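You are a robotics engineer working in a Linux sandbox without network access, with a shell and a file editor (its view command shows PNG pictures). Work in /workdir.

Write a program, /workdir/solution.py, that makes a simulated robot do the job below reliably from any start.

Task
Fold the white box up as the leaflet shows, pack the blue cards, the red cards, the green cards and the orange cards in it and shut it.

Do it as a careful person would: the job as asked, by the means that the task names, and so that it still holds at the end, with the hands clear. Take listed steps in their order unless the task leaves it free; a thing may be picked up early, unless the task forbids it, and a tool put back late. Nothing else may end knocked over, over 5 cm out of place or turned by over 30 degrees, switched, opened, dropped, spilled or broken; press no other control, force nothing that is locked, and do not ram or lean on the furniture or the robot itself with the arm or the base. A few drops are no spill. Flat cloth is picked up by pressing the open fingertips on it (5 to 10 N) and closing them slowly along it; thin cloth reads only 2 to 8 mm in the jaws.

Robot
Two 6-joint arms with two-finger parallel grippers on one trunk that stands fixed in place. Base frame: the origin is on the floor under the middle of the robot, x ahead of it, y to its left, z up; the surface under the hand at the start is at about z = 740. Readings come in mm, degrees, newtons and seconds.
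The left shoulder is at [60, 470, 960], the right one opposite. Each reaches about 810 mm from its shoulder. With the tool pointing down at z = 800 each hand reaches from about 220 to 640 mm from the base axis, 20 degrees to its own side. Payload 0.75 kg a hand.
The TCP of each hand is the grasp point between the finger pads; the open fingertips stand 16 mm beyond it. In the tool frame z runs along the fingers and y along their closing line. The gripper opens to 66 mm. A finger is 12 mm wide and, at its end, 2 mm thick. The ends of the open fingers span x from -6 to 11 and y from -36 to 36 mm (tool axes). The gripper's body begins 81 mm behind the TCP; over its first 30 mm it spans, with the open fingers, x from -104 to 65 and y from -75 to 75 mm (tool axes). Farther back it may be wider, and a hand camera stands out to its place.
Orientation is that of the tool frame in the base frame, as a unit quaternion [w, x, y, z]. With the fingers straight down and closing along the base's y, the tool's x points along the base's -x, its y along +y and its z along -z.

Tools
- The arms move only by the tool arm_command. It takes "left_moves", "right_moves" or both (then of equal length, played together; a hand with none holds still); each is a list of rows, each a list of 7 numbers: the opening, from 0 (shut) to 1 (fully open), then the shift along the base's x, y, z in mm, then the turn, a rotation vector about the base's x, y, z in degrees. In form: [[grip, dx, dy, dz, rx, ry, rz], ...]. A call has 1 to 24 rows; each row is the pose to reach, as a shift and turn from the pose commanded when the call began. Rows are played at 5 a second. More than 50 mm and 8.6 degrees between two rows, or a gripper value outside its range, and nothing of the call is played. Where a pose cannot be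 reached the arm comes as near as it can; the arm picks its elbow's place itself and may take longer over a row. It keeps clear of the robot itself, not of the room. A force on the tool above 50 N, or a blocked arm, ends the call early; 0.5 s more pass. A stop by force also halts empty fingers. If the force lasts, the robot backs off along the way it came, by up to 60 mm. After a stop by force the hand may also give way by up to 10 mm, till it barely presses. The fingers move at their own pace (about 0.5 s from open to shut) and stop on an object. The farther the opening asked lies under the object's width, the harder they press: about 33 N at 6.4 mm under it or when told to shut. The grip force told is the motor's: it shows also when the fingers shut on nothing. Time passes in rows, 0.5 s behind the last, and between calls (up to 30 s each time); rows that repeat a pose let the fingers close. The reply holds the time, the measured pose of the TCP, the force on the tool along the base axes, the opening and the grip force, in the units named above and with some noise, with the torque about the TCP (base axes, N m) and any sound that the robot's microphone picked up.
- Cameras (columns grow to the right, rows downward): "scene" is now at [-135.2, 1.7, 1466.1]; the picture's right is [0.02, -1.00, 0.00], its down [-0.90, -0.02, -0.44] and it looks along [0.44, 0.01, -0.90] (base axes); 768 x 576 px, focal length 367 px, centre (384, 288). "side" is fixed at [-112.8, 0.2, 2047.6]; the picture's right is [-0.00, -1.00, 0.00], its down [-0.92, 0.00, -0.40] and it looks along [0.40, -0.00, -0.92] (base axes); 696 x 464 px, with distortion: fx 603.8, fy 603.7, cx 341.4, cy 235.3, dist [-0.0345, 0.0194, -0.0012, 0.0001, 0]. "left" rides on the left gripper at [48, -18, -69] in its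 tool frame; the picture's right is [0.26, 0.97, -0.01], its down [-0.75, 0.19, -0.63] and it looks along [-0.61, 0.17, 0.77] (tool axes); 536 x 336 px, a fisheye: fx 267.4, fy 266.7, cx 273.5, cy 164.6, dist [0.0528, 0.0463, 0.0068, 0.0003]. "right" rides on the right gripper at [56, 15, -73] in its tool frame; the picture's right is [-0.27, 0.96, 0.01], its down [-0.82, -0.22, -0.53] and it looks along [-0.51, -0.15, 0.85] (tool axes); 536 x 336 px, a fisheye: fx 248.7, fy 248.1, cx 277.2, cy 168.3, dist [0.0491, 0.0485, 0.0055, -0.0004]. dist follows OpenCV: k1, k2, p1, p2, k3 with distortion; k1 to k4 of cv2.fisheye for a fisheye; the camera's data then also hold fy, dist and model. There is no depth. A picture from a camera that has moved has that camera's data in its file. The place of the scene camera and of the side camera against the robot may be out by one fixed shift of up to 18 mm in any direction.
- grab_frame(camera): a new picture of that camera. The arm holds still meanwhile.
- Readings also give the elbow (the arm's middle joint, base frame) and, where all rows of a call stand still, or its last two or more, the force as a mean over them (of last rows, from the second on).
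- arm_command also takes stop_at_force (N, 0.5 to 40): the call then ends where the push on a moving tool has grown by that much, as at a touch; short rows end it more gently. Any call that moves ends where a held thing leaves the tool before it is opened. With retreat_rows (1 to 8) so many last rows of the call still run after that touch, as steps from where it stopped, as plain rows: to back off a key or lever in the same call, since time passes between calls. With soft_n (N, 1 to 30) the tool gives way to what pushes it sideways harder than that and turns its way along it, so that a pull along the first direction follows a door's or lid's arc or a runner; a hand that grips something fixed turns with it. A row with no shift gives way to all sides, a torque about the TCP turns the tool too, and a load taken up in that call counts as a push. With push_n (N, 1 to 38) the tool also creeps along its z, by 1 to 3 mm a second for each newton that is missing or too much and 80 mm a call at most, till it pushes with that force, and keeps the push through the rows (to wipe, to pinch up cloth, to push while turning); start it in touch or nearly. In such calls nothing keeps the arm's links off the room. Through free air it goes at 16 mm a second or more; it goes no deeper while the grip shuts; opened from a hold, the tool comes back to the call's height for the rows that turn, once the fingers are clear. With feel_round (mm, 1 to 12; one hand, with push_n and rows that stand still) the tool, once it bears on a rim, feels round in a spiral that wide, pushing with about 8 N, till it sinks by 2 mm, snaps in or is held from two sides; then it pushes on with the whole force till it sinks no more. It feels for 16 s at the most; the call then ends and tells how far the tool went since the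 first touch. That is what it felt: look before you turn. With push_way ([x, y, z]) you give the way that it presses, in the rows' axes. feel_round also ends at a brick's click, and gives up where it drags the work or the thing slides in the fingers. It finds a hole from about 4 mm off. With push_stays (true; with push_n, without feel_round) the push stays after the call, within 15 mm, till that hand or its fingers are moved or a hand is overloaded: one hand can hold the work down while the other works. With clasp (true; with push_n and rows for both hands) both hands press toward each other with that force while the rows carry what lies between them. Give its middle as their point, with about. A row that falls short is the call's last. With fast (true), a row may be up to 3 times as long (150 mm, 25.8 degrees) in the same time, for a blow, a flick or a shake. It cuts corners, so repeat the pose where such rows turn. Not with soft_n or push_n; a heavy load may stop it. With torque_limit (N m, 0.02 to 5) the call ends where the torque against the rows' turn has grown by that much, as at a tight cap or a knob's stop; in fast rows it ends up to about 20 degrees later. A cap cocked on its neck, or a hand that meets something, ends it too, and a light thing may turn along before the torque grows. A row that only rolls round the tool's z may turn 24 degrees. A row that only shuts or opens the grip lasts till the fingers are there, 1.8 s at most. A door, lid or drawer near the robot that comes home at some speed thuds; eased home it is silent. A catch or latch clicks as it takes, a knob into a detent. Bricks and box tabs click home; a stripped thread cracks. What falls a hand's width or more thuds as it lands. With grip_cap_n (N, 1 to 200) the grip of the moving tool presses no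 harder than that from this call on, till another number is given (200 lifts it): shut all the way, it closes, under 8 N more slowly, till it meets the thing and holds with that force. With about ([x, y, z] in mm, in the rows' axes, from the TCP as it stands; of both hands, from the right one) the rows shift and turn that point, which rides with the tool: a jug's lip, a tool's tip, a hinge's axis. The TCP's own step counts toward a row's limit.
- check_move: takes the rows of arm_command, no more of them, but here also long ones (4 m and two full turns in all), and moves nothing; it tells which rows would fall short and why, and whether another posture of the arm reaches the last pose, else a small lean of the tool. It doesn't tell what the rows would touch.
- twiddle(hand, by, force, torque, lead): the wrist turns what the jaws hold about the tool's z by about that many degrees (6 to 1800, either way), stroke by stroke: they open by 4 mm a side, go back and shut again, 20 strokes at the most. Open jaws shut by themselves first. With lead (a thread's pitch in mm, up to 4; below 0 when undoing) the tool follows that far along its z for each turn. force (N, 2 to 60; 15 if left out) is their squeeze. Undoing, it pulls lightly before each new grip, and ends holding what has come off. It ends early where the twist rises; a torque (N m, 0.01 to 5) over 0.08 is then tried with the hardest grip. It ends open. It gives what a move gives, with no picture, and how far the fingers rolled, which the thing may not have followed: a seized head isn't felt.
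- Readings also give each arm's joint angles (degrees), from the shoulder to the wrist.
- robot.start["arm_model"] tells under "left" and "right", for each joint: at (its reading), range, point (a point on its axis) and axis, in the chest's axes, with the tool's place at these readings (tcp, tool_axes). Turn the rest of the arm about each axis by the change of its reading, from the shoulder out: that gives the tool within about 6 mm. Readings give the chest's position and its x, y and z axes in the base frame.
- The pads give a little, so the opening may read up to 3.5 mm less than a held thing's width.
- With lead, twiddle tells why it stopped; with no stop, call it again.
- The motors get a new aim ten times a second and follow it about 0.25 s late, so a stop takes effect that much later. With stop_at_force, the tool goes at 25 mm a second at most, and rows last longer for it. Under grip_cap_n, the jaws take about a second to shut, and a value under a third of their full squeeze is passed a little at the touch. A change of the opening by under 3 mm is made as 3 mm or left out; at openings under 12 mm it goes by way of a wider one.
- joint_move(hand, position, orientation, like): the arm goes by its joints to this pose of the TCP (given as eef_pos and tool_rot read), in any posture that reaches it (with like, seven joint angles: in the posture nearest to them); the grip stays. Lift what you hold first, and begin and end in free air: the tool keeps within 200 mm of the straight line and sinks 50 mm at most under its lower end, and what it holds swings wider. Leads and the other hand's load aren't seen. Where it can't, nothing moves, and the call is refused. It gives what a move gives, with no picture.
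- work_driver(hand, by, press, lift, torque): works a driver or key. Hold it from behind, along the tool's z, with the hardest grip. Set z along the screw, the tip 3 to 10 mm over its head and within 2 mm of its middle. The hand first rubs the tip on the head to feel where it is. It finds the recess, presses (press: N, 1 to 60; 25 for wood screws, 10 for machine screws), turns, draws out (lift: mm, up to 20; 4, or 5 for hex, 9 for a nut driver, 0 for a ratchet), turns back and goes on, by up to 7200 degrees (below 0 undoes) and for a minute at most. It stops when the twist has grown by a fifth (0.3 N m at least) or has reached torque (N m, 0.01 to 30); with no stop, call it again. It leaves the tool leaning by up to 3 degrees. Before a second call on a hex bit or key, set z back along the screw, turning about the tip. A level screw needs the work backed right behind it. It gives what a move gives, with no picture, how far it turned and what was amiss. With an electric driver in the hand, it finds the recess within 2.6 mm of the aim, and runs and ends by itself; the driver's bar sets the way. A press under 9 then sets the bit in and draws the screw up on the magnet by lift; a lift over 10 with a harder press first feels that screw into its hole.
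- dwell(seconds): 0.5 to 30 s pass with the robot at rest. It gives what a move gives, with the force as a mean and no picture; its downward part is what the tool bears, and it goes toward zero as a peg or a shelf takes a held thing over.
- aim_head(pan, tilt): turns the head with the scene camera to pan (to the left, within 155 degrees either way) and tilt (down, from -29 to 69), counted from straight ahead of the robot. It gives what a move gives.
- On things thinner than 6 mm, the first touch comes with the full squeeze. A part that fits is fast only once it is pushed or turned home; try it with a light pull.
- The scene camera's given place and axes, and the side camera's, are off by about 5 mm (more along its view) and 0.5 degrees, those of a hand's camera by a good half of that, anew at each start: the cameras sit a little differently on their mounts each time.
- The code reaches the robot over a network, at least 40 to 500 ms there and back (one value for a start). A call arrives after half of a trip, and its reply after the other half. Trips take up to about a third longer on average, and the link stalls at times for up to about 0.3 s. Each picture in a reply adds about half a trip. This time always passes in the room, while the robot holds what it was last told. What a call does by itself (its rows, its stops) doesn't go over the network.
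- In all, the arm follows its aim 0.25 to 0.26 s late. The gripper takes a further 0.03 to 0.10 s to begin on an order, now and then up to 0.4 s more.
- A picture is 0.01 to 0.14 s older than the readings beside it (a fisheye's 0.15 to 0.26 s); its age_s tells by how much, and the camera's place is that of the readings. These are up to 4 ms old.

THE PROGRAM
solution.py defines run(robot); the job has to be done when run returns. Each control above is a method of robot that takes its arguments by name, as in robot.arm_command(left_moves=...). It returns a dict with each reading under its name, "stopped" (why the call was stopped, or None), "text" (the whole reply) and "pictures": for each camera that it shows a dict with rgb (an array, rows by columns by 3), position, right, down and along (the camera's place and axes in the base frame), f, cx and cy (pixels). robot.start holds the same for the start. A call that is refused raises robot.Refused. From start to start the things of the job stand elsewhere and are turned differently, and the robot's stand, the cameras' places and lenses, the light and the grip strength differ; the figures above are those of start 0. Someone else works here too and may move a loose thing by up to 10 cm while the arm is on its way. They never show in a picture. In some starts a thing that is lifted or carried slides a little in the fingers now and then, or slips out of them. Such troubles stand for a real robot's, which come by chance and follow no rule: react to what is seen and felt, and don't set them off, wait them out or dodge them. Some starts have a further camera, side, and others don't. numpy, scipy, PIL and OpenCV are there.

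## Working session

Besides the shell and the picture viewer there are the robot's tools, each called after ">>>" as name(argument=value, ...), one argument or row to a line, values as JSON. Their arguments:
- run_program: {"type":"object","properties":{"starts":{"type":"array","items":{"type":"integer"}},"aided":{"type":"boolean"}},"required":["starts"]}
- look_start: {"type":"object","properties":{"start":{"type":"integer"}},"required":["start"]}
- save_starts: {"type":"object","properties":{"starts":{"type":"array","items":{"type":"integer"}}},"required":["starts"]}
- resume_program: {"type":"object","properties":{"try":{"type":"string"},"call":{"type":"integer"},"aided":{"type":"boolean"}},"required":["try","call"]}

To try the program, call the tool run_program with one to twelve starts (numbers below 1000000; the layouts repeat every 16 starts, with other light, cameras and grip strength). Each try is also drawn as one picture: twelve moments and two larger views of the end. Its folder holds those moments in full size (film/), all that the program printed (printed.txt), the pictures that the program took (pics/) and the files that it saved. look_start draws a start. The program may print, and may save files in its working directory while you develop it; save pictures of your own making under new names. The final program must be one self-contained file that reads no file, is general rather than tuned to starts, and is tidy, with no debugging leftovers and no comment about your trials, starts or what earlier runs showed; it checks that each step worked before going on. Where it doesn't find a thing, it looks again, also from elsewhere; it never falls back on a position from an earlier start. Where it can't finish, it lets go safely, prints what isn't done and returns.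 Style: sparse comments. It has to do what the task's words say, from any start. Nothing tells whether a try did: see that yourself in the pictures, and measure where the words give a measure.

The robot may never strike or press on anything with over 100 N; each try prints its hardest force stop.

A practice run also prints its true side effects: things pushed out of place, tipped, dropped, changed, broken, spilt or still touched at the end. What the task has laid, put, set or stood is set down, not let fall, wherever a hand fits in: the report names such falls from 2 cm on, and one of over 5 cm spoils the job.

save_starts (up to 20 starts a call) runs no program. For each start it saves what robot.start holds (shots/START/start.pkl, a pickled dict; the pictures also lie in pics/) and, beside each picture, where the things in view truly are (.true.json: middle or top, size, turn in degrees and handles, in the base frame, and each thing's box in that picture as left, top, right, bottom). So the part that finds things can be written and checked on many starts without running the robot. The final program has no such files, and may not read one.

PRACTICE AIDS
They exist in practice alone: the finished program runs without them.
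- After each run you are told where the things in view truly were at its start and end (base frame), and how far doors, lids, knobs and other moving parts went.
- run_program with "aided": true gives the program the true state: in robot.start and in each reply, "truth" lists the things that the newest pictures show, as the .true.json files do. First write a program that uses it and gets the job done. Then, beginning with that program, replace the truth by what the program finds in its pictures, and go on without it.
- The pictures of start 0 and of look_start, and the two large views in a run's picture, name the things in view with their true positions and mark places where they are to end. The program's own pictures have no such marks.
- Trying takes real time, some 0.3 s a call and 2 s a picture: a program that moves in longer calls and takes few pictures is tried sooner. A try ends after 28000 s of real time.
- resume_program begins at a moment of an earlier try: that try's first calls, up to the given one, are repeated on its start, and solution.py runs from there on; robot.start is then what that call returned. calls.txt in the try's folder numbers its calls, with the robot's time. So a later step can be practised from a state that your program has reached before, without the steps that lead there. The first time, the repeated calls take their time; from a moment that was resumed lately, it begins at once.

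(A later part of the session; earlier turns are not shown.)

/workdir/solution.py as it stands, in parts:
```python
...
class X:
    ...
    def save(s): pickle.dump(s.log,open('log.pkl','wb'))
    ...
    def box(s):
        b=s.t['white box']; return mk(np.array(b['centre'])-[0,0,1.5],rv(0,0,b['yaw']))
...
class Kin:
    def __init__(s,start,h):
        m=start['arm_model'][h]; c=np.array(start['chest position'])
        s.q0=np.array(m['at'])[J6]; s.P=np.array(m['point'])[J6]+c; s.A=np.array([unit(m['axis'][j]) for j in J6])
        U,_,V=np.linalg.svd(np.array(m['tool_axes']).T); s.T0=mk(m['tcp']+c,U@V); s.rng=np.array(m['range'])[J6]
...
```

```bash
cd /workdir; mkdir -p src
cat > src/a_core.py <<'E'
"""Fold the white mailer box, pack the four card packs in it and shut it.

Lengths are in mm, angles in degrees, forces in N.  The box frame has u away
from the robot, v toward the lid and z up from the table; it is mirrored where
the lid lies to the right, so that one set of moves serves both ways round.
"""
import cv2
import numpy as np
from scipy.optimize import least_squares
from scipy.spatial.transform import Rotation

HANDS = ('left', 'right')
UP = np.array([0.0, 0.0, 1.0])
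TABLE_Z = 740.0
OPEN = 66.0
TIP = np.array([3.2, 0.0, 16.0])
inv = np.linalg.inv
norm = np.linalg.norm


class Trouble(Exception):
    """A step that could not be done."""


# ---------------------------------------------------------------- geometry

def sin(a):
    return np.sin(np.radians(a))


def cos(a):
    return np.cos(np.radians(a))


def heading(v):
    return np.degrees(np.arctan2(v[1], v[0]))


def wrap(a, period=360):
    return (a + period / 2) % period - period / 2


def unit(v):
    v = np.asarray(v, float)
    return v / (norm(v, axis=-1, keepdims=True) + 1e-12)


def rot(vector):
    return Rotation.from_rotvec(vector, degrees=True).as_matrix()


def turn_of(matrix):
    return Rotation.from_matrix(matrix).as_rotvec(degrees=True)


def frame(position=(0, 0, 0), axes=np.eye(3)):
    out = np.eye(4)
    out[:3, :3] = axes
    out[:3, 3] = position
    return out


def squared_up(columns):
    u, _, v = np.linalg.svd(np.array(columns, float).T)
    return u @ v


def apply(pose, points):
    return np.asarray(points, float) @ pose[:3, :3].T + pose[:3, 3]


def nudge(twist, pivot):
    axes = rot(twist[3:])
    return frame(twist[:3] + pivot - axes @ pivot, axes)


def difference(a, b):
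    return np.r_[a[:3, 3] - b[:3, 3], turn_of(a[:3, :3] @ b[:3, :3].T)]


def attitude(lean_u, lean_v, spin):
    """Tool axes for a hand leaning that way; at spin 0 its camera is on the -u side."""
    z = -unit([sin(lean_u) / cos(lean_u), sin(lean_v) / cos(lean_v), 1])
    y = unit(np.cross(z, [-cos(spin), -sin(spin), 0]))
    return np.array([np.cross(y, z), y, z]).T


def read_pose(reply, hand):
    w, x, y, z = reply[hand + '_tool_rot']
    return frame(reply[hand + '_eef_pos'], Rotation.from_quat([x, y, z, w]).as_matrix())


class Aim:
    """A tool pose with an opening and the force that the tool is to exert there."""

    def __init__(self, pose, gap, force=(0, 0, 0)):
        self.pose, self.gap, self.force = pose, gap, np.array(force, float)

    @classmethod
    def at(cls, where, point, stance, gap, finger=0, force=(0, 0, 0)):
        """Puts a fingertip (finger: its side on the tool's y) on a point of a frame."""
        axes = attitude(*stance)
        tip = TIP + [0, finger * gap / 2, 0]
        local = frame(point - axes @ tip + UP * 5 * abs(axes[2, 0]), axes)
        mirror = np.diag([1, np.sign(np.linalg.det(where)), 1, 1])
        return cls(where @ local @ mirror, gap, where[:3, :3] @ force)

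    def moved(self, shift=(0, 0, 0), gap=None, force=(0, 0, 0)):
        return Aim(frame(shift) @ self.pose, self.gap if gap is None else gap, force)

    def toward(self, other, t):
        step = difference(other.pose, self.pose) * t
        return Aim(nudge(step, self.pose[:3, 3]) @ self.pose,
                   self.gap + (other.gap - self.gap) * t,
                   self.force + (other.force - self.force) * t)


# -------------------------------------------------------------------- arms

class Arm:
    """Kinematics of one arm, with its sag, friction and softness."""

    JOINTS = [0, 1, 3, 4, 5, 6]
    FRICTION = np.array([0.25, 0.75, 0.43, 0.17, 0.17, 0.33])
    SOFTNESS = np.degrees(1e-3) / np.array([95.0, 265.0, 220.0, 60.0, 75.0, 20.0])

    def __init__(self, start, hand):
        model = start['arm_model'][hand]
        chest = np.array(start['chest position'])
        self.hand = hand
        self.side = 1 if hand == 'left' else -1
        self.home = np.array(model['at'])[self.JOINTS]
        self.points = np.array(model['point'])[self.JOINTS] + chest
        self.axes = unit(np.array(model['axis'])[self.JOINTS])
        self.limits = np.array(model['range'])[self.JOINTS]
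        self.tool = frame(model['tcp'] + chest, squared_up(model['tool_axes']))
        self.offset = np.zeros(6)
        self.mount = np.eye(4)
        self.trim = np.zeros(6)
        self.sense = np.zeros(6)
        self.read(start)
        self.q = self.measured
        self.aim = Aim(self.forward(self.q), self.gap)
        self.command = self.forward(self.q - 0.72 * self.sag(*self.chain(self.q)[:2]))

    def chain(self, q):
        """Tool pose, Jacobian and the joints' places."""
        turns = rot(self.axes * (q - self.home)[:, None])
        axes, points = np.empty((6, 3)), np.empty((6, 3))
        turned, shift = np.eye(3), np.zeros(3)
        for j in range(6):
            axes[j], points[j] = turned @ self.axes[j], turned @ self.points[j] + shift
            turned = turned @ turns[j]
            shift = points[j] - turned @ self.points[j]
        pose = frame(shift, turned) @ self.tool
        return pose, np.vstack([np.cross(axes, pose[:3, 3] - points).T, axes.T]), points

    def forward(self, q):
        return self.chain(q)[0]

    def inverse(self, pose, q):
        for _ in range(40):
            now, jacobian, _ = self.chain(q)
            error = difference(pose, now)
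            if abs(error).max() < 0.01:
                return q
            error[3:] = np.radians(error[3:])
            step = np.degrees(np.linalg.solve(jacobian, error))
            q = q + step * min(1, 20 / abs(step).max())
        return None

    @staticmethod
    def sag(pose, jacobian):
        hand = -np.cross(jacobian[3:].T, pose[:3, 2])[:, 2]
        wrist = (-jacobian[2] - 200 * hand) / 300
        return np.array([0, 0.9 * wrist[1] - 0.3 * wrist[2] + 0.25 * hand[1],
                         0.7 * wrist[2], 0.55 * hand[3], 0.5 * hand[4], 0])

    def read(self, reply):
        self.reading = read_pose(reply, self.hand)
        angles = np.array(reply[self.hand + '_joint angles'])[self.JOINTS]
        finer = self.inverse(self.reading, angles)
        self.measured = angles if finer is None else finer
        self.gap = reply[self.hand + '_finger_gap']

    @property
    def pose(self):
        return self.forward(self.measured + self.offset)

    def order(self, aim):
        """The pose to command next so that the tool truly follows the aim."""
        q = self.inverse(aim.pose, self.q)
        if q is None:
            raise Trouble(f'a place is out of the {self.hand} arm\'s reach')
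        self.sense = np.clip(self.sense + (q - self.q) / 0.2, -1, 1)
        self.q, self.aim = q, aim
        pose, jacobian, _ = self.chain(q)
        load = np.r_[aim.force, np.cross(pose[:3, :3] @ TIP, aim.force)]
        return self.forward(q - self.offset - self.sag(pose, jacobian) + self.trim
                            + self.FRICTION * self.sense + self.SOFTNESS * (load @ jacobian))
E
cat > src/b_vision.py <<'E'


# ----------------------------------------------------------------- the box

def blank_panels():
    """name: (parent, point on the crease, outward direction, outline of the flat panel)"""
    def both(half):
        return half + [(-u, v) for u, v in half[::-1]]

    panels = {
        'floor': (None, (0, 0), (0, 0), both([(106.5, -81.5), (106.5, 81.5)])),
        'front': ('floor', (0, -81.5), (0, -1), both([(108, -130.8), (108, -81.5)])),
        'top': ('front', (0, -130.8), (0, -1), both([(103.5, -137.5), (103.5, -130.8)])),
        'inner': ('top', (0, -137.5), (0, -1), both([
            (41.3, -183), (44, -186.1), (74.5, -186.1), (77.3, -183), (101.5, -183),
            (103.5, -137.5)])),
        'back': ('floor', (0, 81.5), (0, 1), both([(106.8, 81.5), (106.8, 130.6)])),
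        'lid': ('back', (0, 130.6), (0, 1), both([(102, 130.6), (102, 283.5)])),
        'flap': ('lid', (0, 283.5), (0, 1), both([(97.6, 283.5), (85.1, 324.5)])),
    }
    pairs = {
        'side': ('floor', (106.5, 0), (1, 0),
                 [(106.5, -78.3), (155.7, -78.3), (155.7, 78.3), (106.5, 78.3)]),
        'front ear': ('side', (132, -78.3), (0, -1),
                      [(110, -78.3), (110, -137), (143.5, -137), (153.6, -117), (153.6, -78.3)]),
        'back ear': ('side', (132, 78.3), (0, 1),
                     [(153.8, 78.3), (153.8, 113), (143.8, 133), (110, 133), (110, 78.3)]),
        'wing': ('lid', (102, 207), (1, 0),
                 [(102, 134.4), (111.4, 137), (119.6, 142.2), (127.9, 151.2), (136.1, 164),
                  (143.9, 179.7), (143.9, 260.5), (102, 277.5)]),
    }
    for end, s in ENDS.items():
        for name, (parent, point, outward, outline) in pairs.items():
            panels[f'{end} {name}'] = (
                f'{end} side' if parent == 'side' else parent, (s * point[0], point[1]),
                (s * outward[0], outward[1]), [(s * u, v) for u, v in outline][::s])
    return panels


ENDS = {'far': 1, 'near': -1}
BOARD = 3.0
PANELS = blank_panels()
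NAMES = list(PANELS)
SLOTS = [[(u, -72.2), (u + 37, -72.2), (u + 37, -77), (u, -77)] for u in (-77, 40)]
MAP_ORIGIN = np.array([-170.0, -200.0])


def panel_maps():
    maps = np.zeros((len(NAMES), 1080, 680), np.uint8)
    for image, name in zip(maps, NAMES):
        cv2.fillPoly(image, [np.int32(np.round((PANELS[name][3] - MAP_ORIGIN) * 2))], 1)
    return maps


def edge_samples(spacing=4.0):
    rows = []
    outlines = [(k, PANELS[name][3], 0) for k, name in enumerate(NAMES)]
    for k, outline, slot in outlines + [(0, outline, 1) for outline in SLOTS]:
        corners = np.array(outline, float)
        for a, b in zip(corners, np.roll(corners, -1, 0)):
            length = norm(b - a)
            if length > 4.5:
                count, along = max(1, int((length - 3) / spacing)), unit(b - a)
                for s in (np.arange(count) - (count - 1) / 2) * spacing:
                    rows.append((k, slot, *((a + b) / 2 + s * along), 0, along[1], -along[0], 0))
    rows = np.array(rows)
    return rows[:, 0].astype(int), rows[:, 1] > 0, rows[:, 2:5], rows[:, 5:]


def carries(hinge, name):
    return name is not None and (name == hinge or carries(hinge, PANELS[name][0]))


PANEL_MAPS = panel_maps()
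EDGE_PANEL, EDGE_OF_SLOT, EDGE_POINT, EDGE_NORMAL = edge_samples()
CARRIED = {hinge: np.array([carries(hinge, name) for name in NAMES]) for hinge in NAMES}


def crease(name):
    """A point on a panel's crease, its outward direction and its axis, on the flat blank."""
    _, point, outward, _ = PANELS[name]
    outward = np.array([*outward, 0.0])
    return np.array([*point, BOARD / 2]), outward, np.cross(outward, UP)


class Box:
    def __init__(self, pose, angles=None):
        self.pose = pose
        self.angles = dict(angles or dict.fromkeys(NAMES[1:], 0.0))

    def bent(self, angles):
        return Box(self.pose, {**self.angles, **angles})

    def frames(self):
        """For each panel, the map from the flat blank to the room."""
        out = {'floor': self.pose}
        for name in NAMES[1:]:
            point, _, axis = crease(name)
            fold = nudge(np.r_[0, 0, 0, axis * self.angles[name]], point)
            out[name] = out[PANELS[name][0]] @ fold
        return out


# ------------------------------------------------------------------ seeing

class View:
    """A picture with its camera's pose, and how far that pose may be out."""

    def __init__(self, picture):
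        self.data = picture
        self.pose = frame(picture['position'],
                          squared_up([picture[k] for k in ('right', 'down', 'along')]))
        self.pivot = self.pose[:3, 3]
        self.doubt = (0.3, 0.02)
        self.rgb = rgb = np.asarray(picture['rgb'], np.float32)
        paleness = np.log((2 * rgb[..., 2] + 10) / (rgb[..., 0] + rgb[..., 1] + 10))
        self.layers = np.dstack([rgb[..., 2], paleness, rgb.max(2)])
        self.white = np.percentile(rgb[..., 2], 97)

    def pixels(self, points):
        d = self.data
        x, y, z = np.moveaxis((points - self.pose[:3, 3]) @ self.pose[:3, :3], -1, 0)
        k = d.get('dist')
        if d.get('model') == 'fisheye':
            r = np.hypot(x, y) + 1e-9
            t = np.arctan2(r, z)
            scale = t * np.polyval([*k[::-1], 1], t * t) / r
            a, b = x * scale, y * scale
        else:
            a, b = x / np.maximum(z, 1), y / np.maximum(z, 1)
            if k is not None:
                r = a * a + b * b
                scale = np.polyval([k[4], k[1], k[0], 1], r)
                a, b = (a * scale + 2 * k[2] * a * b + k[3] * (r + 2 * a * a),
                        b * scale + 2 * k[3] * a * b + k[2] * (r + 2 * b * b))
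        return np.stack([d['cx'] + d['f'] * a, d['cy'] + (d.get('fy') or d['f']) * b], -1)

    def shows(self, pixels, margin=5):
        size = np.array(self.rgb.shape[1::-1])
        return ((pixels > margin) & (pixels < size - 1 - margin)).all(-1)

    def across(self, points, along, outward):
        """Pixels of points on edges, and the edges' outward normals in the picture."""
        p = self.pixels(points)
        n = unit((self.pixels(points + along) - p)[:, ::-1] * [1, -1])
        return p, n * np.sign((n * (self.pixels(points + outward) - p)).sum(1))[:, None]


def sample(image, pixels):
    pixels = np.float32(pixels)
    return cv2.remap(image, pixels[..., 0], pixels[..., 1], cv2.INTER_LINEAR)


def first_hit(frames, eye, points, skip):
    """How far along the rays from the eye to the points (1 there) a panel is met."""
    nearest = np.full(len(points), np.inf)
    for k, pose in enumerate(frames):
        back = inv(pose)
        a = apply(back, eye)
        ray = apply(back, points) - a
        for level in (0, BOARD):
            t = (level - a[2]) / (ray[:, 2] + 1e-9)
            cell = np.clip((a[:2] + t[:, None] * ray[:, :2] - MAP_ORIGIN) * 2 + 0.5,
                           0, [679, 1079]).astype(int)
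            hit = (PANEL_MAPS[k, cell[:, 1], cell[:, 0]] > 0) & (t > 0) & (skip != k)
            nearest[hit] = np.minimum(nearest[hit], t[hit])
    return nearest


def outline_in(view, box):
    """Edge points of the box that stand against its surroundings in a view."""
    frames = np.array([*box.frames().values()])
    eye = view.pose[:3, 3]
    height = np.array([apply(inv(pose), eye)[2] for pose in frames])[EDGE_PANEL]
    axes, origin = frames[EDGE_PANEL, :3, :3], frames[EDGE_PANEL, :3, 3]
    flat = EDGE_POINT + np.outer(height > BOARD / 2, UP * BOARD)
    points = np.einsum('nij,nj->ni', axes, flat) + origin
    outward = np.einsum('nij,nj->ni', axes, EDGE_NORMAL)
    along = np.cross(outward, axes[:, :, 2])
    distance = norm(points - eye, axis=1)
    beside = unit(np.cross(along, points - eye))
    facing = (beside * outward).sum(1)
    beside *= (np.sign(facing) * distance * 3.5 / view.data['f'])[:, None]
    keep = view.shows(view.pixels(points)) & (abs(facing) > 0.12)
    keep &= first_hit(frames, eye, points, EDGE_PANEL) > 1 - 1 / distance
    keep &= EDGE_OF_SLOT | np.isinf(first_hit(frames, eye, points + beside, EDGE_PANEL))
    return (EDGE_PANEL[keep], points[keep],
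            *view.across(points[keep], along[keep], outward[keep]))


def edge_strength(view, pixels, normals, reach):
    """Along each normal: how strongly white board gives way to something else."""
    steps = np.arange(-reach - 3, reach + 3.1, 0.5)
    profile = sample(view.layers, pixels[:, None] + normals[:, None] * steps[:, None])
    blue, pale, bright = np.moveaxis(profile, -1, 0)
    slope = (blue[:, 4:-8] - blue[:, 8:-4]) / view.white
    board = (blue[:, :-12] > 0.4 * view.white) & (pale[:, :-12] - pale[:, 12:] > 0.08)
    lit = bright[:, 12:] > 0.25 * view.white
    return steps[6:-6], slope, slope * (board & lit)


def find_edges(view, pixels, normals, reach):
    steps, slope, strength = edge_strength(view, pixels, normals, reach)
    rows = np.arange(len(pixels))
    best = np.clip((strength * (1 - 0.3 * abs(steps) / reach)).argmax(1), 1, len(steps) - 2)
    a, b, c = (slope[rows, best + k] for k in (-1, 0, 1))
    found = (strength[rows, best] > 0.04) & (b >= a) & (b >= c)
    return found, steps[best] + 0.25 * (a - c) / (a - 2 * b + c - 1e-9)


class Fit:
    """Moves a box, some of its creases and the cameras till its outline lies on the edges seen."""

    def __init__(self, views, box, doubt, hinges=None, reaches=(12, 8, 5, 3)):
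        self.views, self.box, self.hinges = views, box, list(hinges or {})
        doubts = [*doubt, *(hinges or {}).values()]
        self.size = len(doubts)
        for view in views:
            doubts += list(np.repeat(view.doubt, 3))
        self.prior = np.array(doubts, float) ** -2
        self.total = np.zeros(len(doubts))
        for reach in reaches:
            matches = [self.match(view, reach) for view in views]
            for k in range(6):
                self.improve(matches, max(0.6, reach / 3 * 0.65 ** k))
        good = [m[0][abs(self.misfit(v, m)) < 1.2] for v, m in zip(views, matches)]
        self.counts = [len(g) for g in good]
        self.support = dict(zip(NAMES, np.bincount(np.concatenate(good), minlength=len(NAMES))))
        self.spread = np.sqrt(np.diag(inv(self.information)))

    def match(self, view, reach):
        panel, points, pixels, normals = outline_in(view, self.box)
        if len(panel) == 0:
            return panel, points, pixels, normals
        found, shift = find_edges(view, pixels, normals, reach)
        back = inv(np.array([*self.box.frames().values()]))[panel]
        flat = np.einsum('nij,nj->ni', back[:, :3, :3], points) + back[:, :3, 3]
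        return panel[found], flat[found], (pixels + normals * shift[:, None])[found], normals[found]

    def placed(self, panel, flat):
        poses = np.array([*self.box.frames().values()])[panel]
        return np.einsum('nij,nj->ni', poses[:, :3, :3], flat) + poses[:, :3, 3]

    def misfit(self, view, match):
        panel, flat, seen, normals = match
        return ((seen - view.pixels(self.placed(panel, flat))) * normals).sum(1)

    def improve(self, matches, scale):
        frames = self.box.frames()
        centre = self.box.pose[:3, 3]
        mirror = np.sign(np.linalg.det(self.box.pose))
        self.information, pull = np.diag(self.prior), -self.prior * self.total
        for k, (view, (panel, flat, seen, normals)) in enumerate(zip(self.views, matches)):
            points = self.placed(panel, flat)
            pixels = view.pixels(points)
            error = ((seen - pixels) * normals).sum(1)
            slope = np.stack([((view.pixels(points + d * 0.01) - pixels) * normals).sum(1) * 100
                              for d in np.eye(3)], 1)
            rows = np.zeros((len(points), len(self.total)))
            rows[:, :6] = np.c_[slope, np.radians(np.cross(points - centre, slope))]
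            for j, name in enumerate(self.hinges):
                point, _, axis = crease(name)
                moment = np.cross(points - apply(frames[name], point), slope)
                rows[:, 6 + j] = (np.radians(moment @ (frames[name][:3, :3] @ axis))
                                  * mirror * CARRIED[name][panel])
            own = self.size + 6 * k
            rows[:, own:own + 6] = -np.c_[slope, np.radians(np.cross(points - view.pivot, slope))]
            weight = scale ** 2 / (scale ** 2 + error ** 2 / 2) ** 2
            self.information += (rows.T * weight) @ rows
            pull += (rows.T * weight) @ error
        step = np.linalg.solve(self.information, pull)
        self.total += step
        self.box = Box(nudge(step[:6], centre) @ self.box.pose, self.box.angles).bent(
            {name: self.box.angles[name] + step[6 + j] for j, name in enumerate(self.hinges)})
        for view, twist in zip(self.views, step[self.size:].reshape(-1, 6)):
            view.pose = nudge(twist, view.pivot) @ view.pose


def table_grid(height, cell):
    x, y = np.mgrid[120:920:cell, -680:680:cell]
    return np.dstack([x, y, np.full(x.shape, height)])


def find_blank(view):
    """The flat blank anywhere on the table, or None."""
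    cell, half = 4, 90
    grid = table_grid(TABLE_Z, cell)
    top = sample(view.layers[..., 0], view.pixels(grid))
    top = cv2.copyMakeBorder(top, half, half, half, half, cv2.BORDER_REPLICATE)
    guesses = []
    for mirror in (1, -1):
        scores = []
        for yaw in range(-90, 90, 3):
            axes = rot(UP * yaw) @ np.diag([1, mirror, 1])
            shape = np.zeros((2 * half + 1,) * 2, np.float32)
            for *_, outline in PANELS.values():
                corners = np.array(outline) @ axes[:2, :2].T / cell + half
                cv2.fillPoly(shape, [np.int32(np.round(corners[:, ::-1]))], 1)
            score = cv2.matchTemplate(top, shape - cv2.blur(shape, (9, 9)), cv2.TM_CCORR)
            at = np.unravel_index(score.argmax(), score.shape)
            scores.append((score[at], frame(grid[at], axes)))
        guess = max(scores, key=lambda s: s[0])[1]
        guesses.append(Fit([view], Box(guess), (20, 20, 15, 0.5, 0.5, 5), reaches=(8, 5, 3, 3)))
    best = max(guesses, key=lambda fit: fit.counts[0])
    return best.box if best.counts[0] > 170 else None


def finger_shift(view, tool):
    """The shift of a hand camera that lays the open fingers on their picture."""
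    depth, width = np.linspace(2, 50, 13), np.linspace(-0.3, 6.7, 6)
    edge = np.c_[-1.8 - 0.21 * depth, 0 * depth, TIP[2] - depth]
    end = np.c_[width, 0 * width, 0 * width + TIP[2]]
    points = np.vstack([np.vstack([edge, end]) + [0, s * OPEN / 2, 0] for s in (1, -1)])
    along = np.array(([(0.21, 0, 1)] * len(edge) + [(1, 0, 0)] * len(end)) * 2)
    outward = np.array(([(-1, 0, 0)] * len(edge) + [(0, 0, 1)] * len(end)) * 2)
    _, normals = view.across(apply(tool, points), along @ tool[:3, :3].T, outward @ tool[:3, :3].T)
    bright = np.minimum(view.layers[..., 2], np.float32(np.percentile(view.layers[..., 2], 70)))
    shift = np.zeros(3)
    for step, count, reach in ((1, 10, 2), (0.4, 4, 1.2), (0.12, 4, 1)):
        span = slice(-count, count + 1)
        shifts = shift + np.mgrid[span, span, span].reshape(3, -1).T * step
        pixels = view.pixels(apply(tool, points - shifts[:, None]))
        image = cv2.GaussianBlur(bright, (0, 0), 0.6 * reach)
        outer, inner = (sample(image, pixels + s * reach * normals) for s in (1, -1))
        shift = shifts[((outer - inner) / np.sqrt(outer + inner + 20)).mean(1).argmax()]
    return shift
E
cat > src/c_rig.py <<'E'


# --------------------------------------------------------------- the robot

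class Rig:
    """Moves both arms and takes pictures, in one calibrated frame."""

    def __init__(self, robot):
        self.robot = robot
        self.arms = {hand: Arm(robot.start, hand) for hand in HANDS}
        self.fixed = {name: np.eye(4) for name in ('scene', 'side')
                      if name in robot.start['pictures']}
        self.heard = ''

    def take(self, reply):
        self.heard += reply['text']
        for arm in self.arms.values():
            arm.read(reply)
        return reply

    def move(self, paths, step=25.0, rest=0, **options):
        """Plays aims for one or both arms; False if the robot broke off."""
        rows = {}
        for arm, aims in paths.items():
            rows[arm], last = [], arm.aim
            for aim in aims:
                change = difference(aim.pose, last.pose)
                count = 1 + int(max(norm(change[:3]) / step, norm(change[3:]) / 6.5,
                                    norm(aim.force - last.force) / 8))
                rows[arm] += [last.toward(aim, (k + 1) / count) for k in range(count)]
                last = aim
        length = max(map(len, rows.values())) + rest
        for begin in range(0, length, 24):
            moves = {}
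            for arm, aims in rows.items():
                part = [aims[min(k, len(aims) - 1)] for k in range(begin, min(begin + 24, length))]
                poses = [arm.order(aim) for aim in part]
                moves[arm.hand + '_moves'] = [
                    [float(np.clip(aim.gap / OPEN, 0, 1)), *difference(pose, arm.command).tolist()]
                    for aim, pose in zip(part, poses)]
                arm.command = poses[-1]
            if self.take(self.robot.arm_command(**moves, **options))['stopped']:
                return False
        return True

    def settle(self, arm, tolerance=1.0):
        """In free air, trims the command till the tool is on its aim."""
        for _ in range(3):
            if norm(difference(arm.pose, arm.aim.pose)[:3]) < tolerance:
                return
            error = arm.q - arm.measured - arm.offset
            sense = np.clip(arm.sense + error / 0.15, -1, 1)
            arm.trim = np.clip(arm.trim + 0.7 * error, -1.5, 1.5)
            arm.sense = sense
            self.move({arm: [arm.aim]})

    def picture(self, camera):
        return View(self.robot.grab_frame(camera=camera)['pictures'][camera])

    def view(self, camera):
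        view = self.picture(camera)
        if camera in self.fixed:
            view.pose = self.fixed[camera] @ view.pose
        else:
            arm = self.arms[camera]
            view.pose = arm.pose @ arm.mount @ inv(arm.reading) @ view.pose
            view.pivot, view.doubt = arm.pose[:3, 3], (1.5, 0.4)
        return view
E
cat > src/d_job.py <<'E'


# ----------------------------------------------------------------- the job

class Job:
    def __init__(self, robot):
        self.rig = Rig(robot)
        self.box = None

    def aim(self, *args, **options):
        return Aim.at(self.box.pose, *args, **options)

    def parked(self, arm):
        return Aim.at(np.eye(4), (250, 400 * arm.side, 960), (0, 0, 0), OPEN)

    def survey(self):
        rig = self.rig
        rig.move({arm: [self.parked(arm)] for arm in rig.arms.values()}, step=35)
        rig.take(rig.robot.aim_head(pan=0, tilt=52))
        self.box = find_blank(rig.view('scene'))
        if self.box is None:
            raise Trouble('the flat box was not found')
        order = HANDS if np.linalg.det(self.box.pose) > 0 else HANDS[::-1]
        self.lid_arm, self.front_arm = (rig.arms[hand] for hand in order)

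    def calibrate(self):
        """Uses the flat blank as a target to bring both arms and all cameras into one frame."""
        rig, sights = self.rig, []
        for name in rig.fixed:
            view = rig.picture(name)
            told = view.pose
            view.pivot, view.doubt = self.box.pose[:3, 3], (20, 0.6)
            if Fit([view], self.box, [1e-3] * 6, reaches=(20, 12, 6, 3, 3)).counts[0] > 120:
                sights.append((name, None, told, inv(self.box.pose) @ view.pose))
        for arm, s, v in ((self.front_arm, -1, -70), (self.lid_arm, 1, 170)):
            stops = [((-30, v, 110), (-15, 15 * s, 0)), ((60, v, 70), (-15, 30 * s, 45 * s)),
                     ((50, v + 30 * s, 60), (-5, 35 * s, 90 * s)), ((-90, v, 70), (-10, 20 * s, 90 * s)),
                     ((-70, v + 50 * s, 60), (0, 5 * s, 0)), ((-20, v - 30 * s, 90), (-25, 20 * s, -45 * s)),
                     ((-30, v + 30 * s, 80), (-10, 10 * s, -90 * s))]
            error = np.eye(4)
            for k, (point, stance) in enumerate(stops):
                rig.move({arm: [self.aim(point, stance, OPEN)]}, step=35, rest=2)
                view = rig.picture(arm.hand)
                if k == 0:
                    arm.mount = frame(finger_shift(view, arm.reading))
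                camera = arm.mount @ inv(arm.reading) @ view.pose
                view.pose = arm.pose @ camera
                view.pivot, view.doubt = arm.pose[:3, 3], (12, 3)
                view.pose = error @ view.pose
                fit = Fit([view], self.box, [1e-3] * 6, reaches=(40, 30, 16, 8, 5, 3))
                DBG('cal', arm.hand, fit.counts, fit.spread[6:], fit.total[6:])
                if fit.counts[0] > 60 and fit.spread[6:9].max() < 1:
                    seen = view.pose @ inv(camera)
                    error = frame(difference(seen, arm.pose)[:3])
                    sights.append((arm.hand, arm.measured, None, inv(self.box.pose) @ seen))
            rig.move({arm: [self.parked(arm)]}, step=35)
        self.adjust(sights)

    def adjust(self, sights):
        rig, centre = self.rig, self.box.pose[:3, 3]
        prior = np.array([20, 20, 20, 0.3, 0.3, 2] + [0.6, 0.8, 0.8, 2, 2, 2, 0.35, 0.35, 0.35] * 2)
        level = np.r_[0, 0, 0, np.degrees(np.cross(self.box.pose[:3, 2], UP)), np.zeros(18)]

        def misfits(x):
            pose, rows = nudge(x[:6], centre) @ self.box.pose, []
            for name, q, _, seen in sights:
                if name in HANDS:
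                    own = x[6:].reshape(2, 9)[HANDS.index(name)]
                    tool = rig.arms[name].forward(q + own[:6]) @ frame(axes=rot(own[6:]))
                    rows.append(difference(pose @ seen, tool) / [1.3, 1.3, 1.3, 0.3, 0.3, 0.3])
            return np.r_[np.ravel(rows), (x - level) / prior]

        x = least_squares(misfits, level, loss='soft_l1', f_scale=2, x_scale=prior).x
        DBG('adjust', x, misfits(x)[:-24].reshape(-1, 6).std(0))
        pose = nudge(x[:6], centre) @ self.box.pose
        for hand, own in zip(HANDS, x[6:].reshape(2, 9)):
            arm = rig.arms[hand]
            arm.offset, arm.mount = own[:6], frame(axes=rot(own[6:])) @ arm.mount
            arm.q = arm.q + arm.offset
            arm.aim = Aim(arm.forward(arm.q), arm.aim.gap)
        rig.fixed = {name: pose @ seen @ inv(told) for name, _, told, seen in sights
                     if name not in HANDS}
        self.box = Box(pose)
E
cat > dev/hook.py <<'E'


import pickle, base64, zlib, traceback
np.set_printoptions(precision=1, suppress=True, linewidth=220)
_LOG = open('log.txt', 'w')
_S = dict(n=0, truth={}, log=[])
def DBG(*a):
    print(_S['n'], *[round(float(x), 1) if isinstance(x, (float, np.floating)) else x for x in a], file=_LOG, flush=True)
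_SHORT = lambda n: n.replace('white box ', '').replace('right ', 'R').replace('left ', 'L').replace('front ear', 'fe').replace('back ear', 'be').replace('lid wing', 'wing').replace(' wall', '').replace('wall ', '').replace('lid flap', 'flap')
def TRUTH():
    t = _S['truth']
    if 'white box' not in t: return ''
    b = t['white box']
    return '| T %s y%d t%d ' % ([int(v) for v in b['centre']], b['yaw'], b['tilt']) + ' '.join('%s=%.0f' % (_SHORT(k), v['now']) for k, v in sorted(t.items()) if abs(v.get('now', 0)) > 1.5)
def SHOW(job, tag, arm, finger=0):
    Bi = inv(job.box.pose); tip = TIP + [0, finger * np.sign(np.linalg.det(Bi)) * arm.gap / 2, 0]
    DBG(tag, arm.hand[0], 'aim', apply(Bi @ arm.aim.pose, tip), 'got', apply(Bi @ arm.pose, tip), 'F', (Bi[:3, :3] @ _S['r'][arm.hand + '_ft_force']).round(), 'g', arm.gap, TRUTH())
class _Spy:
    def __init__(s, robot): s._r = robot; s.start = robot.start; s._see(robot.start)
    def _see(s, r):
        if 'truth' in r: _S['truth'] = {x['name']: x for x in r['truth']}
        if 'left_eef_pos' in r: _S['r'] = r
    def __getattr__(s, name):
        f = getattr(s._r, name)
        def g(**kw):
            r = f(**kw); _S['n'] += 1; s._see(r)
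            for p in r['pictures'].values(): p['n'] = _S['n']
            _S['log'].append((_S['n'], name, kw, r))
            ex = [l[:260] for l in r['text'].split('\n') if not l.startswith(('left_', 'right_', 'chest', 'head pan', 'time:', 'left joints', 'right joints', 'taken', 'every row'))]
            if ex or r['stopped']: DBG('  !!', r['stopped'], ex)
            return r
        return g
_KEEP = []
def KEEP(tag, **kw): _KEEP.append((_S['n'], tag, pickle.loads(pickle.dumps(_pack(kw, {})))))
def _pack(o, memo):
    if type(o).__name__ in globals() and type(o) is globals()[type(o).__name__] and hasattr(o, '__dict__'):
        if isinstance(o, _Spy): return ('@spy',)
        if isinstance(o, View): return ('@view', o.data.get('n'), o.pose, o.pivot, o.doubt)
        if id(o) in memo: return ('@ref', id(o))
        memo[id(o)] = 1
        return ('@obj', id(o), type(o).__name__, _pack(o.__dict__, memo))
    if isinstance(o, dict): return {k: _pack(v, memo) for k, v in o.items()}
    if isinstance(o, list): return [_pack(v, memo) for v in o]
    return o
def _unpack(o, memo):
    if isinstance(o, tuple) and o and isinstance(o[0], str) and o[0][0] == '@':
        if o[0] == '@spy': return memo['spy']
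        if o[0] == '@ref': return memo[o[1]]
        if o[0] == '@view':
            if 'pics' not in memo: return None
            v = View(memo['pics'][o[1]]); v.pose, v.pivot, v.doubt = o[2:]; return v
        x = memo[o[1]] = object.__new__(globals()[o[2]]); x.__dict__.update(_unpack(o[3], memo)); return x
    if isinstance(o, dict): return {k: _unpack(v, memo) for k, v in o.items()}
    if isinstance(o, list): return [_unpack(v, memo) for v in o]
    return o
def CKPT(job, name):
    DBG('== CKPT', name, 't=%d' % _S['r']['time'], TRUTH())
    pickle.dump((_S['n'], _pack(job, {})), open('ck_%s.pkl' % name, 'wb'))
def PIC(job, *cams):
    for c in cams: KEEP('pic', view=job.rig.view(c if isinstance(c, str) else c.hand), box=job.box)
    DBG('   pics', TRUTH())
def run(robot):
    spy = _Spy(robot)
    try:
        if RESUME:
            _S['n'], st = pickle.loads(zlib.decompress(base64.b64decode(RESUME[1])))
            job = _unpack(st, {'spy': spy})
        else: job = Job(spy)
        main(job, RESUME and RESUME[0])
    except Exception:
        DBG(traceback.format_exc()[-1200:]); print('EXC')
    finally:
        pickle.dump((_S['log'], _KEEP), open('log.pkl', 'wb'))
E
cat > build <<'E'
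#!/usr/bin/env python3
# ./build            -> final solution.py (debug lines stripped)
# ./build e3 [RUN:ckpt] -> dev build with dev/hook.py and dev/e3.py (main(job, resumed)); prints try/call to resume
import sys,glob,re,zlib,base64,pickle,os
os.chdir('/workdir')
src=''.join(open(f).read() for f in sorted(glob.glob('src/*.py')))
open('dev/lib.py','w').write(src+open('dev/hook.py').read().replace("open('log.txt', 'w')","__import__('sys').stdout"))
if len(sys.argv)==1:
    src=''.join(l for l in src.splitlines(True) if not re.match(r'\s*(DBG|SHOW|CKPT|PIC|KEEP)\(',l))
else:
    res=None
    if len(sys.argv)>2:
        r,c=sys.argv[2].split(':'); d=sorted(glob.glob(f'runs/{r}' if '_' in r else f'runs/{r}_*'))[-1]; b=open(f'{d}/ck_{c}.pkl','rb').read()
        res=(c,base64.b64encode(zlib.compress(b)).decode()); print('resume',d,'call',pickle.loads(b)[0])
    src+=open('dev/hook.py').read()+'RESUME = %r\n'%(res,)+open(f'dev/{sys.argv[1]}.py').read()
compile(src,'solution.py','exec')
open('solution.py','w').write(src)
E
cat > m <<'E'
#!/usr/bin/env python3
# ./m RUN cols width CALLNUM... (pictures by call number from log.pkl; a-b ranges ok) -> pics/a.png
import sys,glob,os,pickle
from PIL import Image, ImageDraw
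a=sys.argv[1:]
d=sorted(glob.glob('/workdir/runs/'+('*' if a[0]=='.' else a[0] if '_' in a[0] else a[0]+'_*')))[-1]
cols=int(a[1]); w=int(a[2]); h=w*336//536
P={n:(c,p['rgb']) for n,_,_,r in pickle.load(open(d+'/log.pkl','rb'))[0] for c,p in r['pictures'].items()}
fs=[]
for x in a[3:]:
    lo,hi=(x.split('-')*2)[:2]; fs+=[n for n in P if int(lo)<=n<=int(hi) and P[n][0] not in os.environ.get('SKIP','')]
W=Image.new('RGB',(cols*w,((len(fs)+cols-1)//cols)*h))
crop=eval(os.environ.get('CROP','(234,200,534,388)'))
for k,n in enumerate(fs):
    c,im=P[n]; im=Image.fromarray(im)
    if c=='scene': im=im.crop(crop)
    elif c!='side': im=im.rotate(180)
    im=im.resize((w,h),Image.LANCZOS); ImageDraw.Draw(im).text((3,3),f'{n} {c}',fill=(255,255,0))
    W.paste(im,((k%cols)*w,(k//cols)*h))
W.save('/workdir/pics/a.png')
E
cat > lg <<'E'
#!/bin/bash
cd /workdir; d=$(ls -d runs/* | tail -1); echo $d $(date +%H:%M); cat $d/log.txt
E
chmod +x build lg
cat > dev/e3.py <<'E'
def main(job, resumed):
    rig = job.rig
    if not resumed:
        job.survey(); DBG(job.box.pose[:3, 3], heading(job.box.pose[:, 0]), TRUTH())
        job.calibrate(); DBG(job.box.pose[:3, 3], heading(job.box.pose[:, 0]), TRUTH())
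        CKPT(job, 'cal')
    L, F = job.lid_arm, job.front_arm
    hs, ws = (-12, 22, 90), (12, -30, -90)
    rig.move({L: [job.aim((-20, 45, 100), hs, 0), job.aim((-20, 45, 12), hs, 0)], F: [job.aim((162, -30, 100), ws, 50, 1), job.aim((162, -30, 10), ws, 50, 1)]})
    SHOW(job, 'above', L); SHOW(job, 'above', F, 1)
    rig.settle(L); rig.settle(F)
    SHOW(job, 'above', L); SHOW(job, 'above', F, 1)
    rig.move({L: [job.aim((-20, 45, 3), hs, 0), job.aim((-20, 45, 3), hs, 0, force=(0, 0, -28))], F: [job.aim((162, -30, 0), ws, 50, 1, (0, 0, -2))]}, step=5)
    SHOW(job, 'hold', L); SHOW(job, 'down', F, 1)
    PIC(job, F)
    def arc(a, r, dz, N, T, down=0):
        rad = np.array([cos(a), 0, sin(a)]); tan = np.array([-sin(a), 0, cos(a)])
        return job.aim(np.array([106.5, -30, 1.5 - dz]) + r * rad - 1.5 * tan, ws, 50, 1, -N * rad + T * tan - down * UP)
    rig.move({F: [arc(0, 49.2, 0, 2, 0, 2), arc(0, 49.2, 0, 8, 0, 2)]}, step=3); SHOW(job, 'in', F, 1)
    for a in (5, 15, 30, 42):
        rig.move({F: [arc(a, 49.2, 0, 7, min(2, a / 10))]}, step=4); SHOW(job, 'arc%d' % a, F, 1)
    PIC(job, F)
    rig.move({F: [arc(35, 49.2, 0, 0, 0), arc(30, 62, 0, 0, 0), job.aim((163, -30, 3), ws, 50, 1)]}, step=8); SHOW(job, 'off', F, 1)
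    PIC(job, F, 'scene')
    last = 15
    for top in (60, 90, 105, 120):
        rig.move({F: [arc(a, 49.2, 13, 0, 2) if a < 80 else arc(a, 36, 0, 0, 3) for a in range(last, top + 1, 15)]}, step=8); SHOW(job, 'arc%d' % top, F, 1)
        if top == 120: PIC(job, F)
        last = top - 45
        rig.move({F: [arc(a, 52, 13, 0, 0) if a < 80 else arc(a, 36, 0, 0, 0) for a in range(top, last - 1, -15)]}, step=8); SHOW(job, 'back', F, 1)
    rig.take(rig.robot.dwell(seconds=30)); SHOW(job, 'dwell', L)
    PIC(job, F, L, 'scene')
E
./build e3
```

```text
(no output)
```

>>> run_program(
  starts=[0],
  aided=true,
)

```text
start 0: the program ran to its end; ended at 128 s after 65 calls; force stops 0; side effects: cardbox is still touched; picture: runs/006_start0/film.png
truly, at the start (base frame, mm): white box middle [396.0, -119.0, 742.0], turned -13.0 degrees; blue cards middle [296.0, -354.0, 750.0], turned 15.0 degrees; white box inside top [396.0, -117.0, 743.0], turned -13.0 degrees; red cards middle [373.0, 264.0, 750.0], turned -36.0 degrees; green cards middle [515.0, -391.0, 750.0], turned -160.0 degrees; orange cards middle [445.0, 348.0, 750.0], turned 169.0 degrees; white box right front ear middle [498.0, -254.0, 742.0], turned to -0.0 degrees (shut 90.0, open 0.0); white box wall top middle [365.0, -250.0, 742.0], turned to -0.0 degrees (shut 90.0, open 0.0); white box inner wall middle [358.0, -276.0, 742.0], turned to -0.0 degrees (shut 90.0, open 0.0); white box front wall middle [371.0, -222.0, 742.0], turned to -0.0 degrees (shut 90.0, open 0.0); white box left lid wing middle [327.0, 114.0, 742.0], turned to 0.0 degrees (shut 90.0, open 0.0); white box left back ear middle [293.0, 14.0, 742.0], turned to 0.0 degrees (shut 90.0, open 0.0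); white box right side middle [523.0, -149.0, 742.0], turned to 0.0 degrees (shut 90.0, open 0.0); white box lid middle [444.0, 83.0, 742.0], turned to 0.0 degrees (shut 90.0, open 0.0); white box back wall middle [420.0, -16.0, 742.0], turned to -0.0 degrees (shut 90.0, open 0.0); white box lid flap middle [466.0, 177.0, 742.0], turned to 0.0 degrees (shut 90.0, open 0.0)
truly, at the end (base frame, mm): white box middle [395.0, -120.0, 742.0], turned -14.0 degrees; blue cards middle [296.0, -354.0, 750.0], turned 15.0 degrees; white box inside top [395.0, -118.0, 743.0], turned -14.0 degrees; red cards middle [373.0, 264.0, 750.0], turned -36.0 degrees; green cards middle [515.0, -391.0, 750.0], turned -160.0 degrees; orange cards middle [445.0, 348.0, 750.0], turned 169.0 degrees; white box back wall middle [420.0, -16.0, 742.0], turned to 0.0 degrees (shut 90.0, open 0.0); white box right side middle [522.0, -151.0, 742.0], turned to 1.1 degrees (shut 90.0, open 0.0); white box right front ear middle [496.0, -255.0, 742.0], turned to 0.0 degrees (shut 90.0, open 0.0); white box left back ear middle [293.0, 14.0, 742.0], turned to 0.0 degrees (shut 90.0, open 0.0); white box left side middle [267.0, -88.0, 742.0], turned to 0.0 degrees (shut 90.0, open 0.0); white box front wall middle [369.0, -223.0, 742.0], turned to 0.0 degrees (shut 90.0, open 0.0); white box wall top middle [363.0, -250.0, 742.0], turned to -0.0 degrees (shut 90.0, open 0.0); white box lid middle [444.0, 82.0, 742.0], turned to -0.0 degrees (shut 90.0, open 0.0); white box right back ear middle [547.0, -48.0, 742.0], turned to 0.0 degrees (shut 90.0, open 0.0); white box inner wall middle [356.0, -276.0, 742.0], turned to -0.0 degrees (shut 90.0, open 0.0)
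truly, parts that move: white box right front ear turns from 90 (shut) to 0 (open) degrees: -0 at the start, -0 to -0 on the way, 0 at the end; white box wall top turns from 90 (shut) to 0 (open) degrees: -0 at the start, -0 to -0 on the way, -0 at the end; white box inner wall turns from 90 (shut) to 0 (open) degrees: -0 at the start, -0 to -0 on the way, -0 at the end; white box front wall turns from 90 (shut) to 0 (open) degrees: -0 at the start, -0 to -0 on the way, 0 at the end; white box left lid wing turns from 90 (shut) to 0 (open) degrees: 0 at the start, 0 to 0 on the way, 0 at the end; white box left back ear turns from 90 (shut) to 0 (open) degrees: 0 at the start, 0 to 0 on the way, 0 at the end; white box right side turns from 90 (shut) to 0 (open) degrees: 0 at the start, 0 to 4.2 on the way, 1.1 at the end; white box lid turns from 90 (shut) to 0 (open) degrees: 0 at the start, 0 to 0 on the way, -0 at the end
```

```bash
cd /workdir; ./lg
```

```text
runs/006_start0 21:47
3 [ 404.1 -114.7  752.7] -13.4 | T [396, -119, 742] y-13 t0 
7 cal right [167] [0.3 0.2 0.2 0.  0.1 0.1] [ 6.   9.3 13.2  1.3 -0.1 -2.4]
9 cal right [107] [0.5 0.2 0.3 0.1 0.2 0.1] [ 1.2 -1.3 -0.8  1.   0.6 -2. ]
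11 cal right [127] [0.3 0.2 0.2 0.1 0.1 0.1] [ 0.4 -0.3 -0.4  0.7  1.4 -2.1]
13 cal right [127] [0.4 0.2 0.4 0.1 0.1 0.1] [-3.1  3.4  1.7  1.6  0.3 -2.2]
15 cal right [103] [0.2 0.3 0.3 0.2 0.1 0.1] [ 0.9 -0.  -1.7  0.3 -0.5 -2.4]
17 cal right [154] [0.4 0.3 0.2 0.  0.1 0.1] [ 0.1 -0.1  0.7  2.   0.3 -1.8]
19 cal right [191] [0.3 0.2 0.1 0.  0.1 0. ] [ 0.4  0.8  1.1  0.9  0.1 -2.4]
22 cal left [123] [0.7 0.5 0.4 0.1 0.1 0.1] [ 7.8  2.3 10.1  3.4  0.2 -1.6]
24 cal left [69] [0.7 1.4 0.5 0.5 0.3 0.4] [-4.4 -3.8 -3.5  3.6  0.  -2. ]
26 cal left [89] [0.3 0.3 0.2 0.1 0.1 0.1] [-4.9  0.1 -1.   2.   0.2 -3. ]
28 cal left [108] [0.3 0.2 0.4 0.1 0.1 0. ] [ 3.3  0.7  0.7  2.6  0.3 -2.8]
30 cal left [80] [0.4 0.8 0.9 0.1 0.3 0.2] [ 2.5  6.4  0.2  2.7 -0.  -2.4]
32 cal left [115] [0.7 0.4 0.3 0.1 0.1 0.1] [-3.6 -3.8 -3.3  3.  -0.5 -1.9]
34 cal left [140] [0.4 0.3 0.2 0.  0.1 0. ] [ 1.9  2.5  2.7  3.2 -0.  -1.8]
35 adjust [ -8.   -0.9 -12.8  -0.2   0.1   0.4   0.4   0.7  -0.9  -2.1   2.1  -0.2  -0.1   0.1   0.    0.8   0.6  -0.9  -0.3  -0.2   3.1   0.   -0.    0.1] [0.6 0.7 0.6 0.6 0.7 0.5]
35 [ 396.1 -115.6  739.8] -13.0 | T [396, -119, 742] y-13 t0 
35 == CKPT cal t=56 | T [396, -119, 742] y-13 t0 
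36 above l aim [-20.   45.   13.8] got [-20.5  45.4  15. ] F [-1.  2.  3.] g 0.0 | T [396, -119, 742] y-13 t0 
36 above r aim [162.5 -30.   12.3] got [164.4 -29.9  14.2] F [-1. -1.  3.] g 51.0 | T [396, -119, 742] y-13 t0 
41 above l aim [-20.   45.   13.8] got [-19.3  44.4  13.9] F [-2.  2.  2.] g 0.0 | T [396, -119, 742] y-13 t0 
41 above r aim [162.5 -30.   12.3] got [162.6 -29.7  12.3] F [-6. -5.  2.] g 51.0 | T [396, -119, 742] y-13 t0 
42 hold l aim [-20.   45.    4.8] got [-19.6  44.9   4.8] F [-2.  1. 27.] g 0.0 | T [396, -120, 742] y-13 t0 
42 down r aim [162.5 -30.    2.3] got [163.3 -29.9   3.1] F [-5. -5.  5.] g 51.0 | T [396, -120, 742] y-13 t0 
43    pics | T [396, -120, 742] y-13 t0 
44 in r aim [155.7 -30.    2.4] got [155.3 -31.3   3.3] F [13.  3. -2.] g 50.1 | T [396, -120, 742] y-13 t0 
45 arc5 r aim [155.7 -30.    6.7] got [155.1 -31.1   6.8] F [12.  3. -5.] g 50.1 | T [396, -119, 742] y-13 t0 Rside=4
46 arc15 r aim [153.9 -30.   15.3] got [136.3 -21.7  12.2] F [ 5.  4. -3.] g 48.9 | T [395, -120, 742] y-14 t0 
47 arc30 r aim [149.3 -30.   27.3] got [128.4 -21.8  21.3] F [ 7.  4. -4.] g 48.9 | T [395, -120, 742] y-14 t0 
48 arc42 r aim [143.5 -30.   35.8] got [125.  -23.9  27.4] F [ 6.  4. -3.] g 48.9 | T [395, -120, 742] y-14 t0 
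49    pics | T [395, -120, 742] y-14 t0 
50 off r aim [162.5 -30.    5.5] got [161.8 -26.9   8.7] F [-5. -2.  2.] g 48.9 | T [395, -120, 742] y-14 t0 
52    pics | T [395, -120, 742] y-14 t0 
53 arc60 r aim [131.9 -30.   32.9] got [129.6 -26.3  34.9] F [ 6.  4. -4.] g 48.9 | T [395, -120, 742] y-14 t0 
54 back r aim [156.6 -30.    3. ] got [156.9 -28.3   4.9] F [-5. -3.  3.] g 48.9 | T [395, -120, 742] y-14 t0 
55 arc90 r aim [107.5 -30.   40. ] got [ 99.  -26.9  38.6] F [ 5.  5. -4.] g 48.9 | T [395, -120, 742] y-14 t0 
56 back r aim [143.8 -30.   26.7] got [142.7 -28.5  28.2] F [-6. -3.  3.] g 48.9 | T [395, -120, 742] y-14 t0 
57 arc105 r aim [ 98.1 -30.   39.2] got [ 90.8 -25.9  38.3] F [ 6.  6. -3.] g 48.9 | T [395, -120, 742] y-14 t0 
58 back r aim [133.3 -30.   35.3] got [132.3 -29.3  37.5] F [-6. -4.  2.] g 48.9 | T [395, -120, 742] y-14 t0 
59 arc120 r aim [ 89.3 -30.   35.9] got [ 81.5 -27.8  33.9] F [ 5.  3. -4.] g 48.9 | T [395, -120, 742] y-14 t0 
60    pics | T [395, -120, 742] y-14 t0 
61 back r aim [120.9 -30.   40.9] got [120.5 -27.9  42.9] F [-5. -4.  2.] g 48.9 | T [395, -120, 742] y-14 t0 
62 dwell l aim [-20.   45.    4.8] got [-20.4  44.9   4.5] F [-2.  2. 31.] g 0.0 | T [395, -120, 742] y-14 t0 
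65    pics | T [395, -120, 742] y-14 t0 
```

```bash
cd /workdir
cat > dev/e3.py <<'E'
def main(job, resumed):
    rig = job.rig
    L, F = job.lid_arm, job.front_arm
    PIC(job, 'scene')
    now = lambda n: _S['truth']['white box ' + n]['now']
    hs, ws = (-12, 22, 90), (8, -20, -90)
    rig.move({L: [job.aim((-20, 45, 100), hs, 0), job.aim((-20, 45, 12), hs, 0)], F: [job.aim((162, -30, 100), ws, 50, 1), job.aim((162, -30, 10), ws, 50, 1)]})
    rig.move({L: [job.aim((-20, 45, 3), hs, 0), job.aim((-20, 45, 3), hs, 0, force=(0, 0, -32))]}, step=5)
    def arc(a, r, dz, N, T, down=0):
        rad = np.array([cos(a), 0, sin(a)]); tan = np.array([-sin(a), 0, cos(a)])
        return job.aim(np.array([106.5, -30, 1.5 - dz]) + r * rad - 1.5 * tan, ws, 50, 1, -N * rad + T * tan - down * UP)
    for N, ws in ((8, (8, -20, -90)), (12, (8, -20, -90)), (12, (8, -5, -90)), (16, (25, -25, -90))):
        rig.move({F: [job.aim((162, -30, 15), ws, 50, 1), job.aim((162, -30, 0), ws, 50, 1, (0, 0, -6))]}, step=8)
        rig.move({F: [arc(0, 49.2, 0, 4, 0, 6), arc(0, 49.2, 0, N + 2, 0, 6)]}, step=3); SHOW(job, 'in', F, 1)
        for a in (3, 8, 15, 28):
            rig.move({F: [arc(a, 49.2, 0, N, 0)]}, step=4); SHOW(job, 'arc%d' % a, F, 1)
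        if now('right side') > 10: break
    for a in (40, 55):
        rig.move({F: [arc(a, 49.2, 0, N, 1)]}, step=4); SHOW(job, 'arc%d' % a, F, 1)
    PIC(job, F)
    rig.move({F: [arc(35, 49.2, 0, 0, 0), arc(30, 62, 0, 0, 0), job.aim((163, -30, 3), ws, 50, 1)]}, step=8); SHOW(job, 'off', F, 1)
    last = 15
    for top in (75, 105, 135):
        rig.move({F: [arc(a, 49.2, 13, 1, 2) if a < 80 else arc(a, 36, 0, 0, 3) for a in range(last, top + 1, 15)]}, step=8); SHOW(job, 'arc%d' % top, F, 1)
        if top > 100: PIC(job, F)
        last = 30
        rig.move({F: [arc(a, 52, 13, 0, 0) if a < 80 else arc(a, 36, 0, 0, 0) for a in range(top, last - 1, -15)]}, step=8); SHOW(job, 'back', F, 1)
    rig.take(rig.robot.dwell(seconds=30)); SHOW(job, 'dwell', L)
    PIC(job, F, 'scene')
E
./build e3 006:cal
```

```text
resume runs/006_start0 call 35
```

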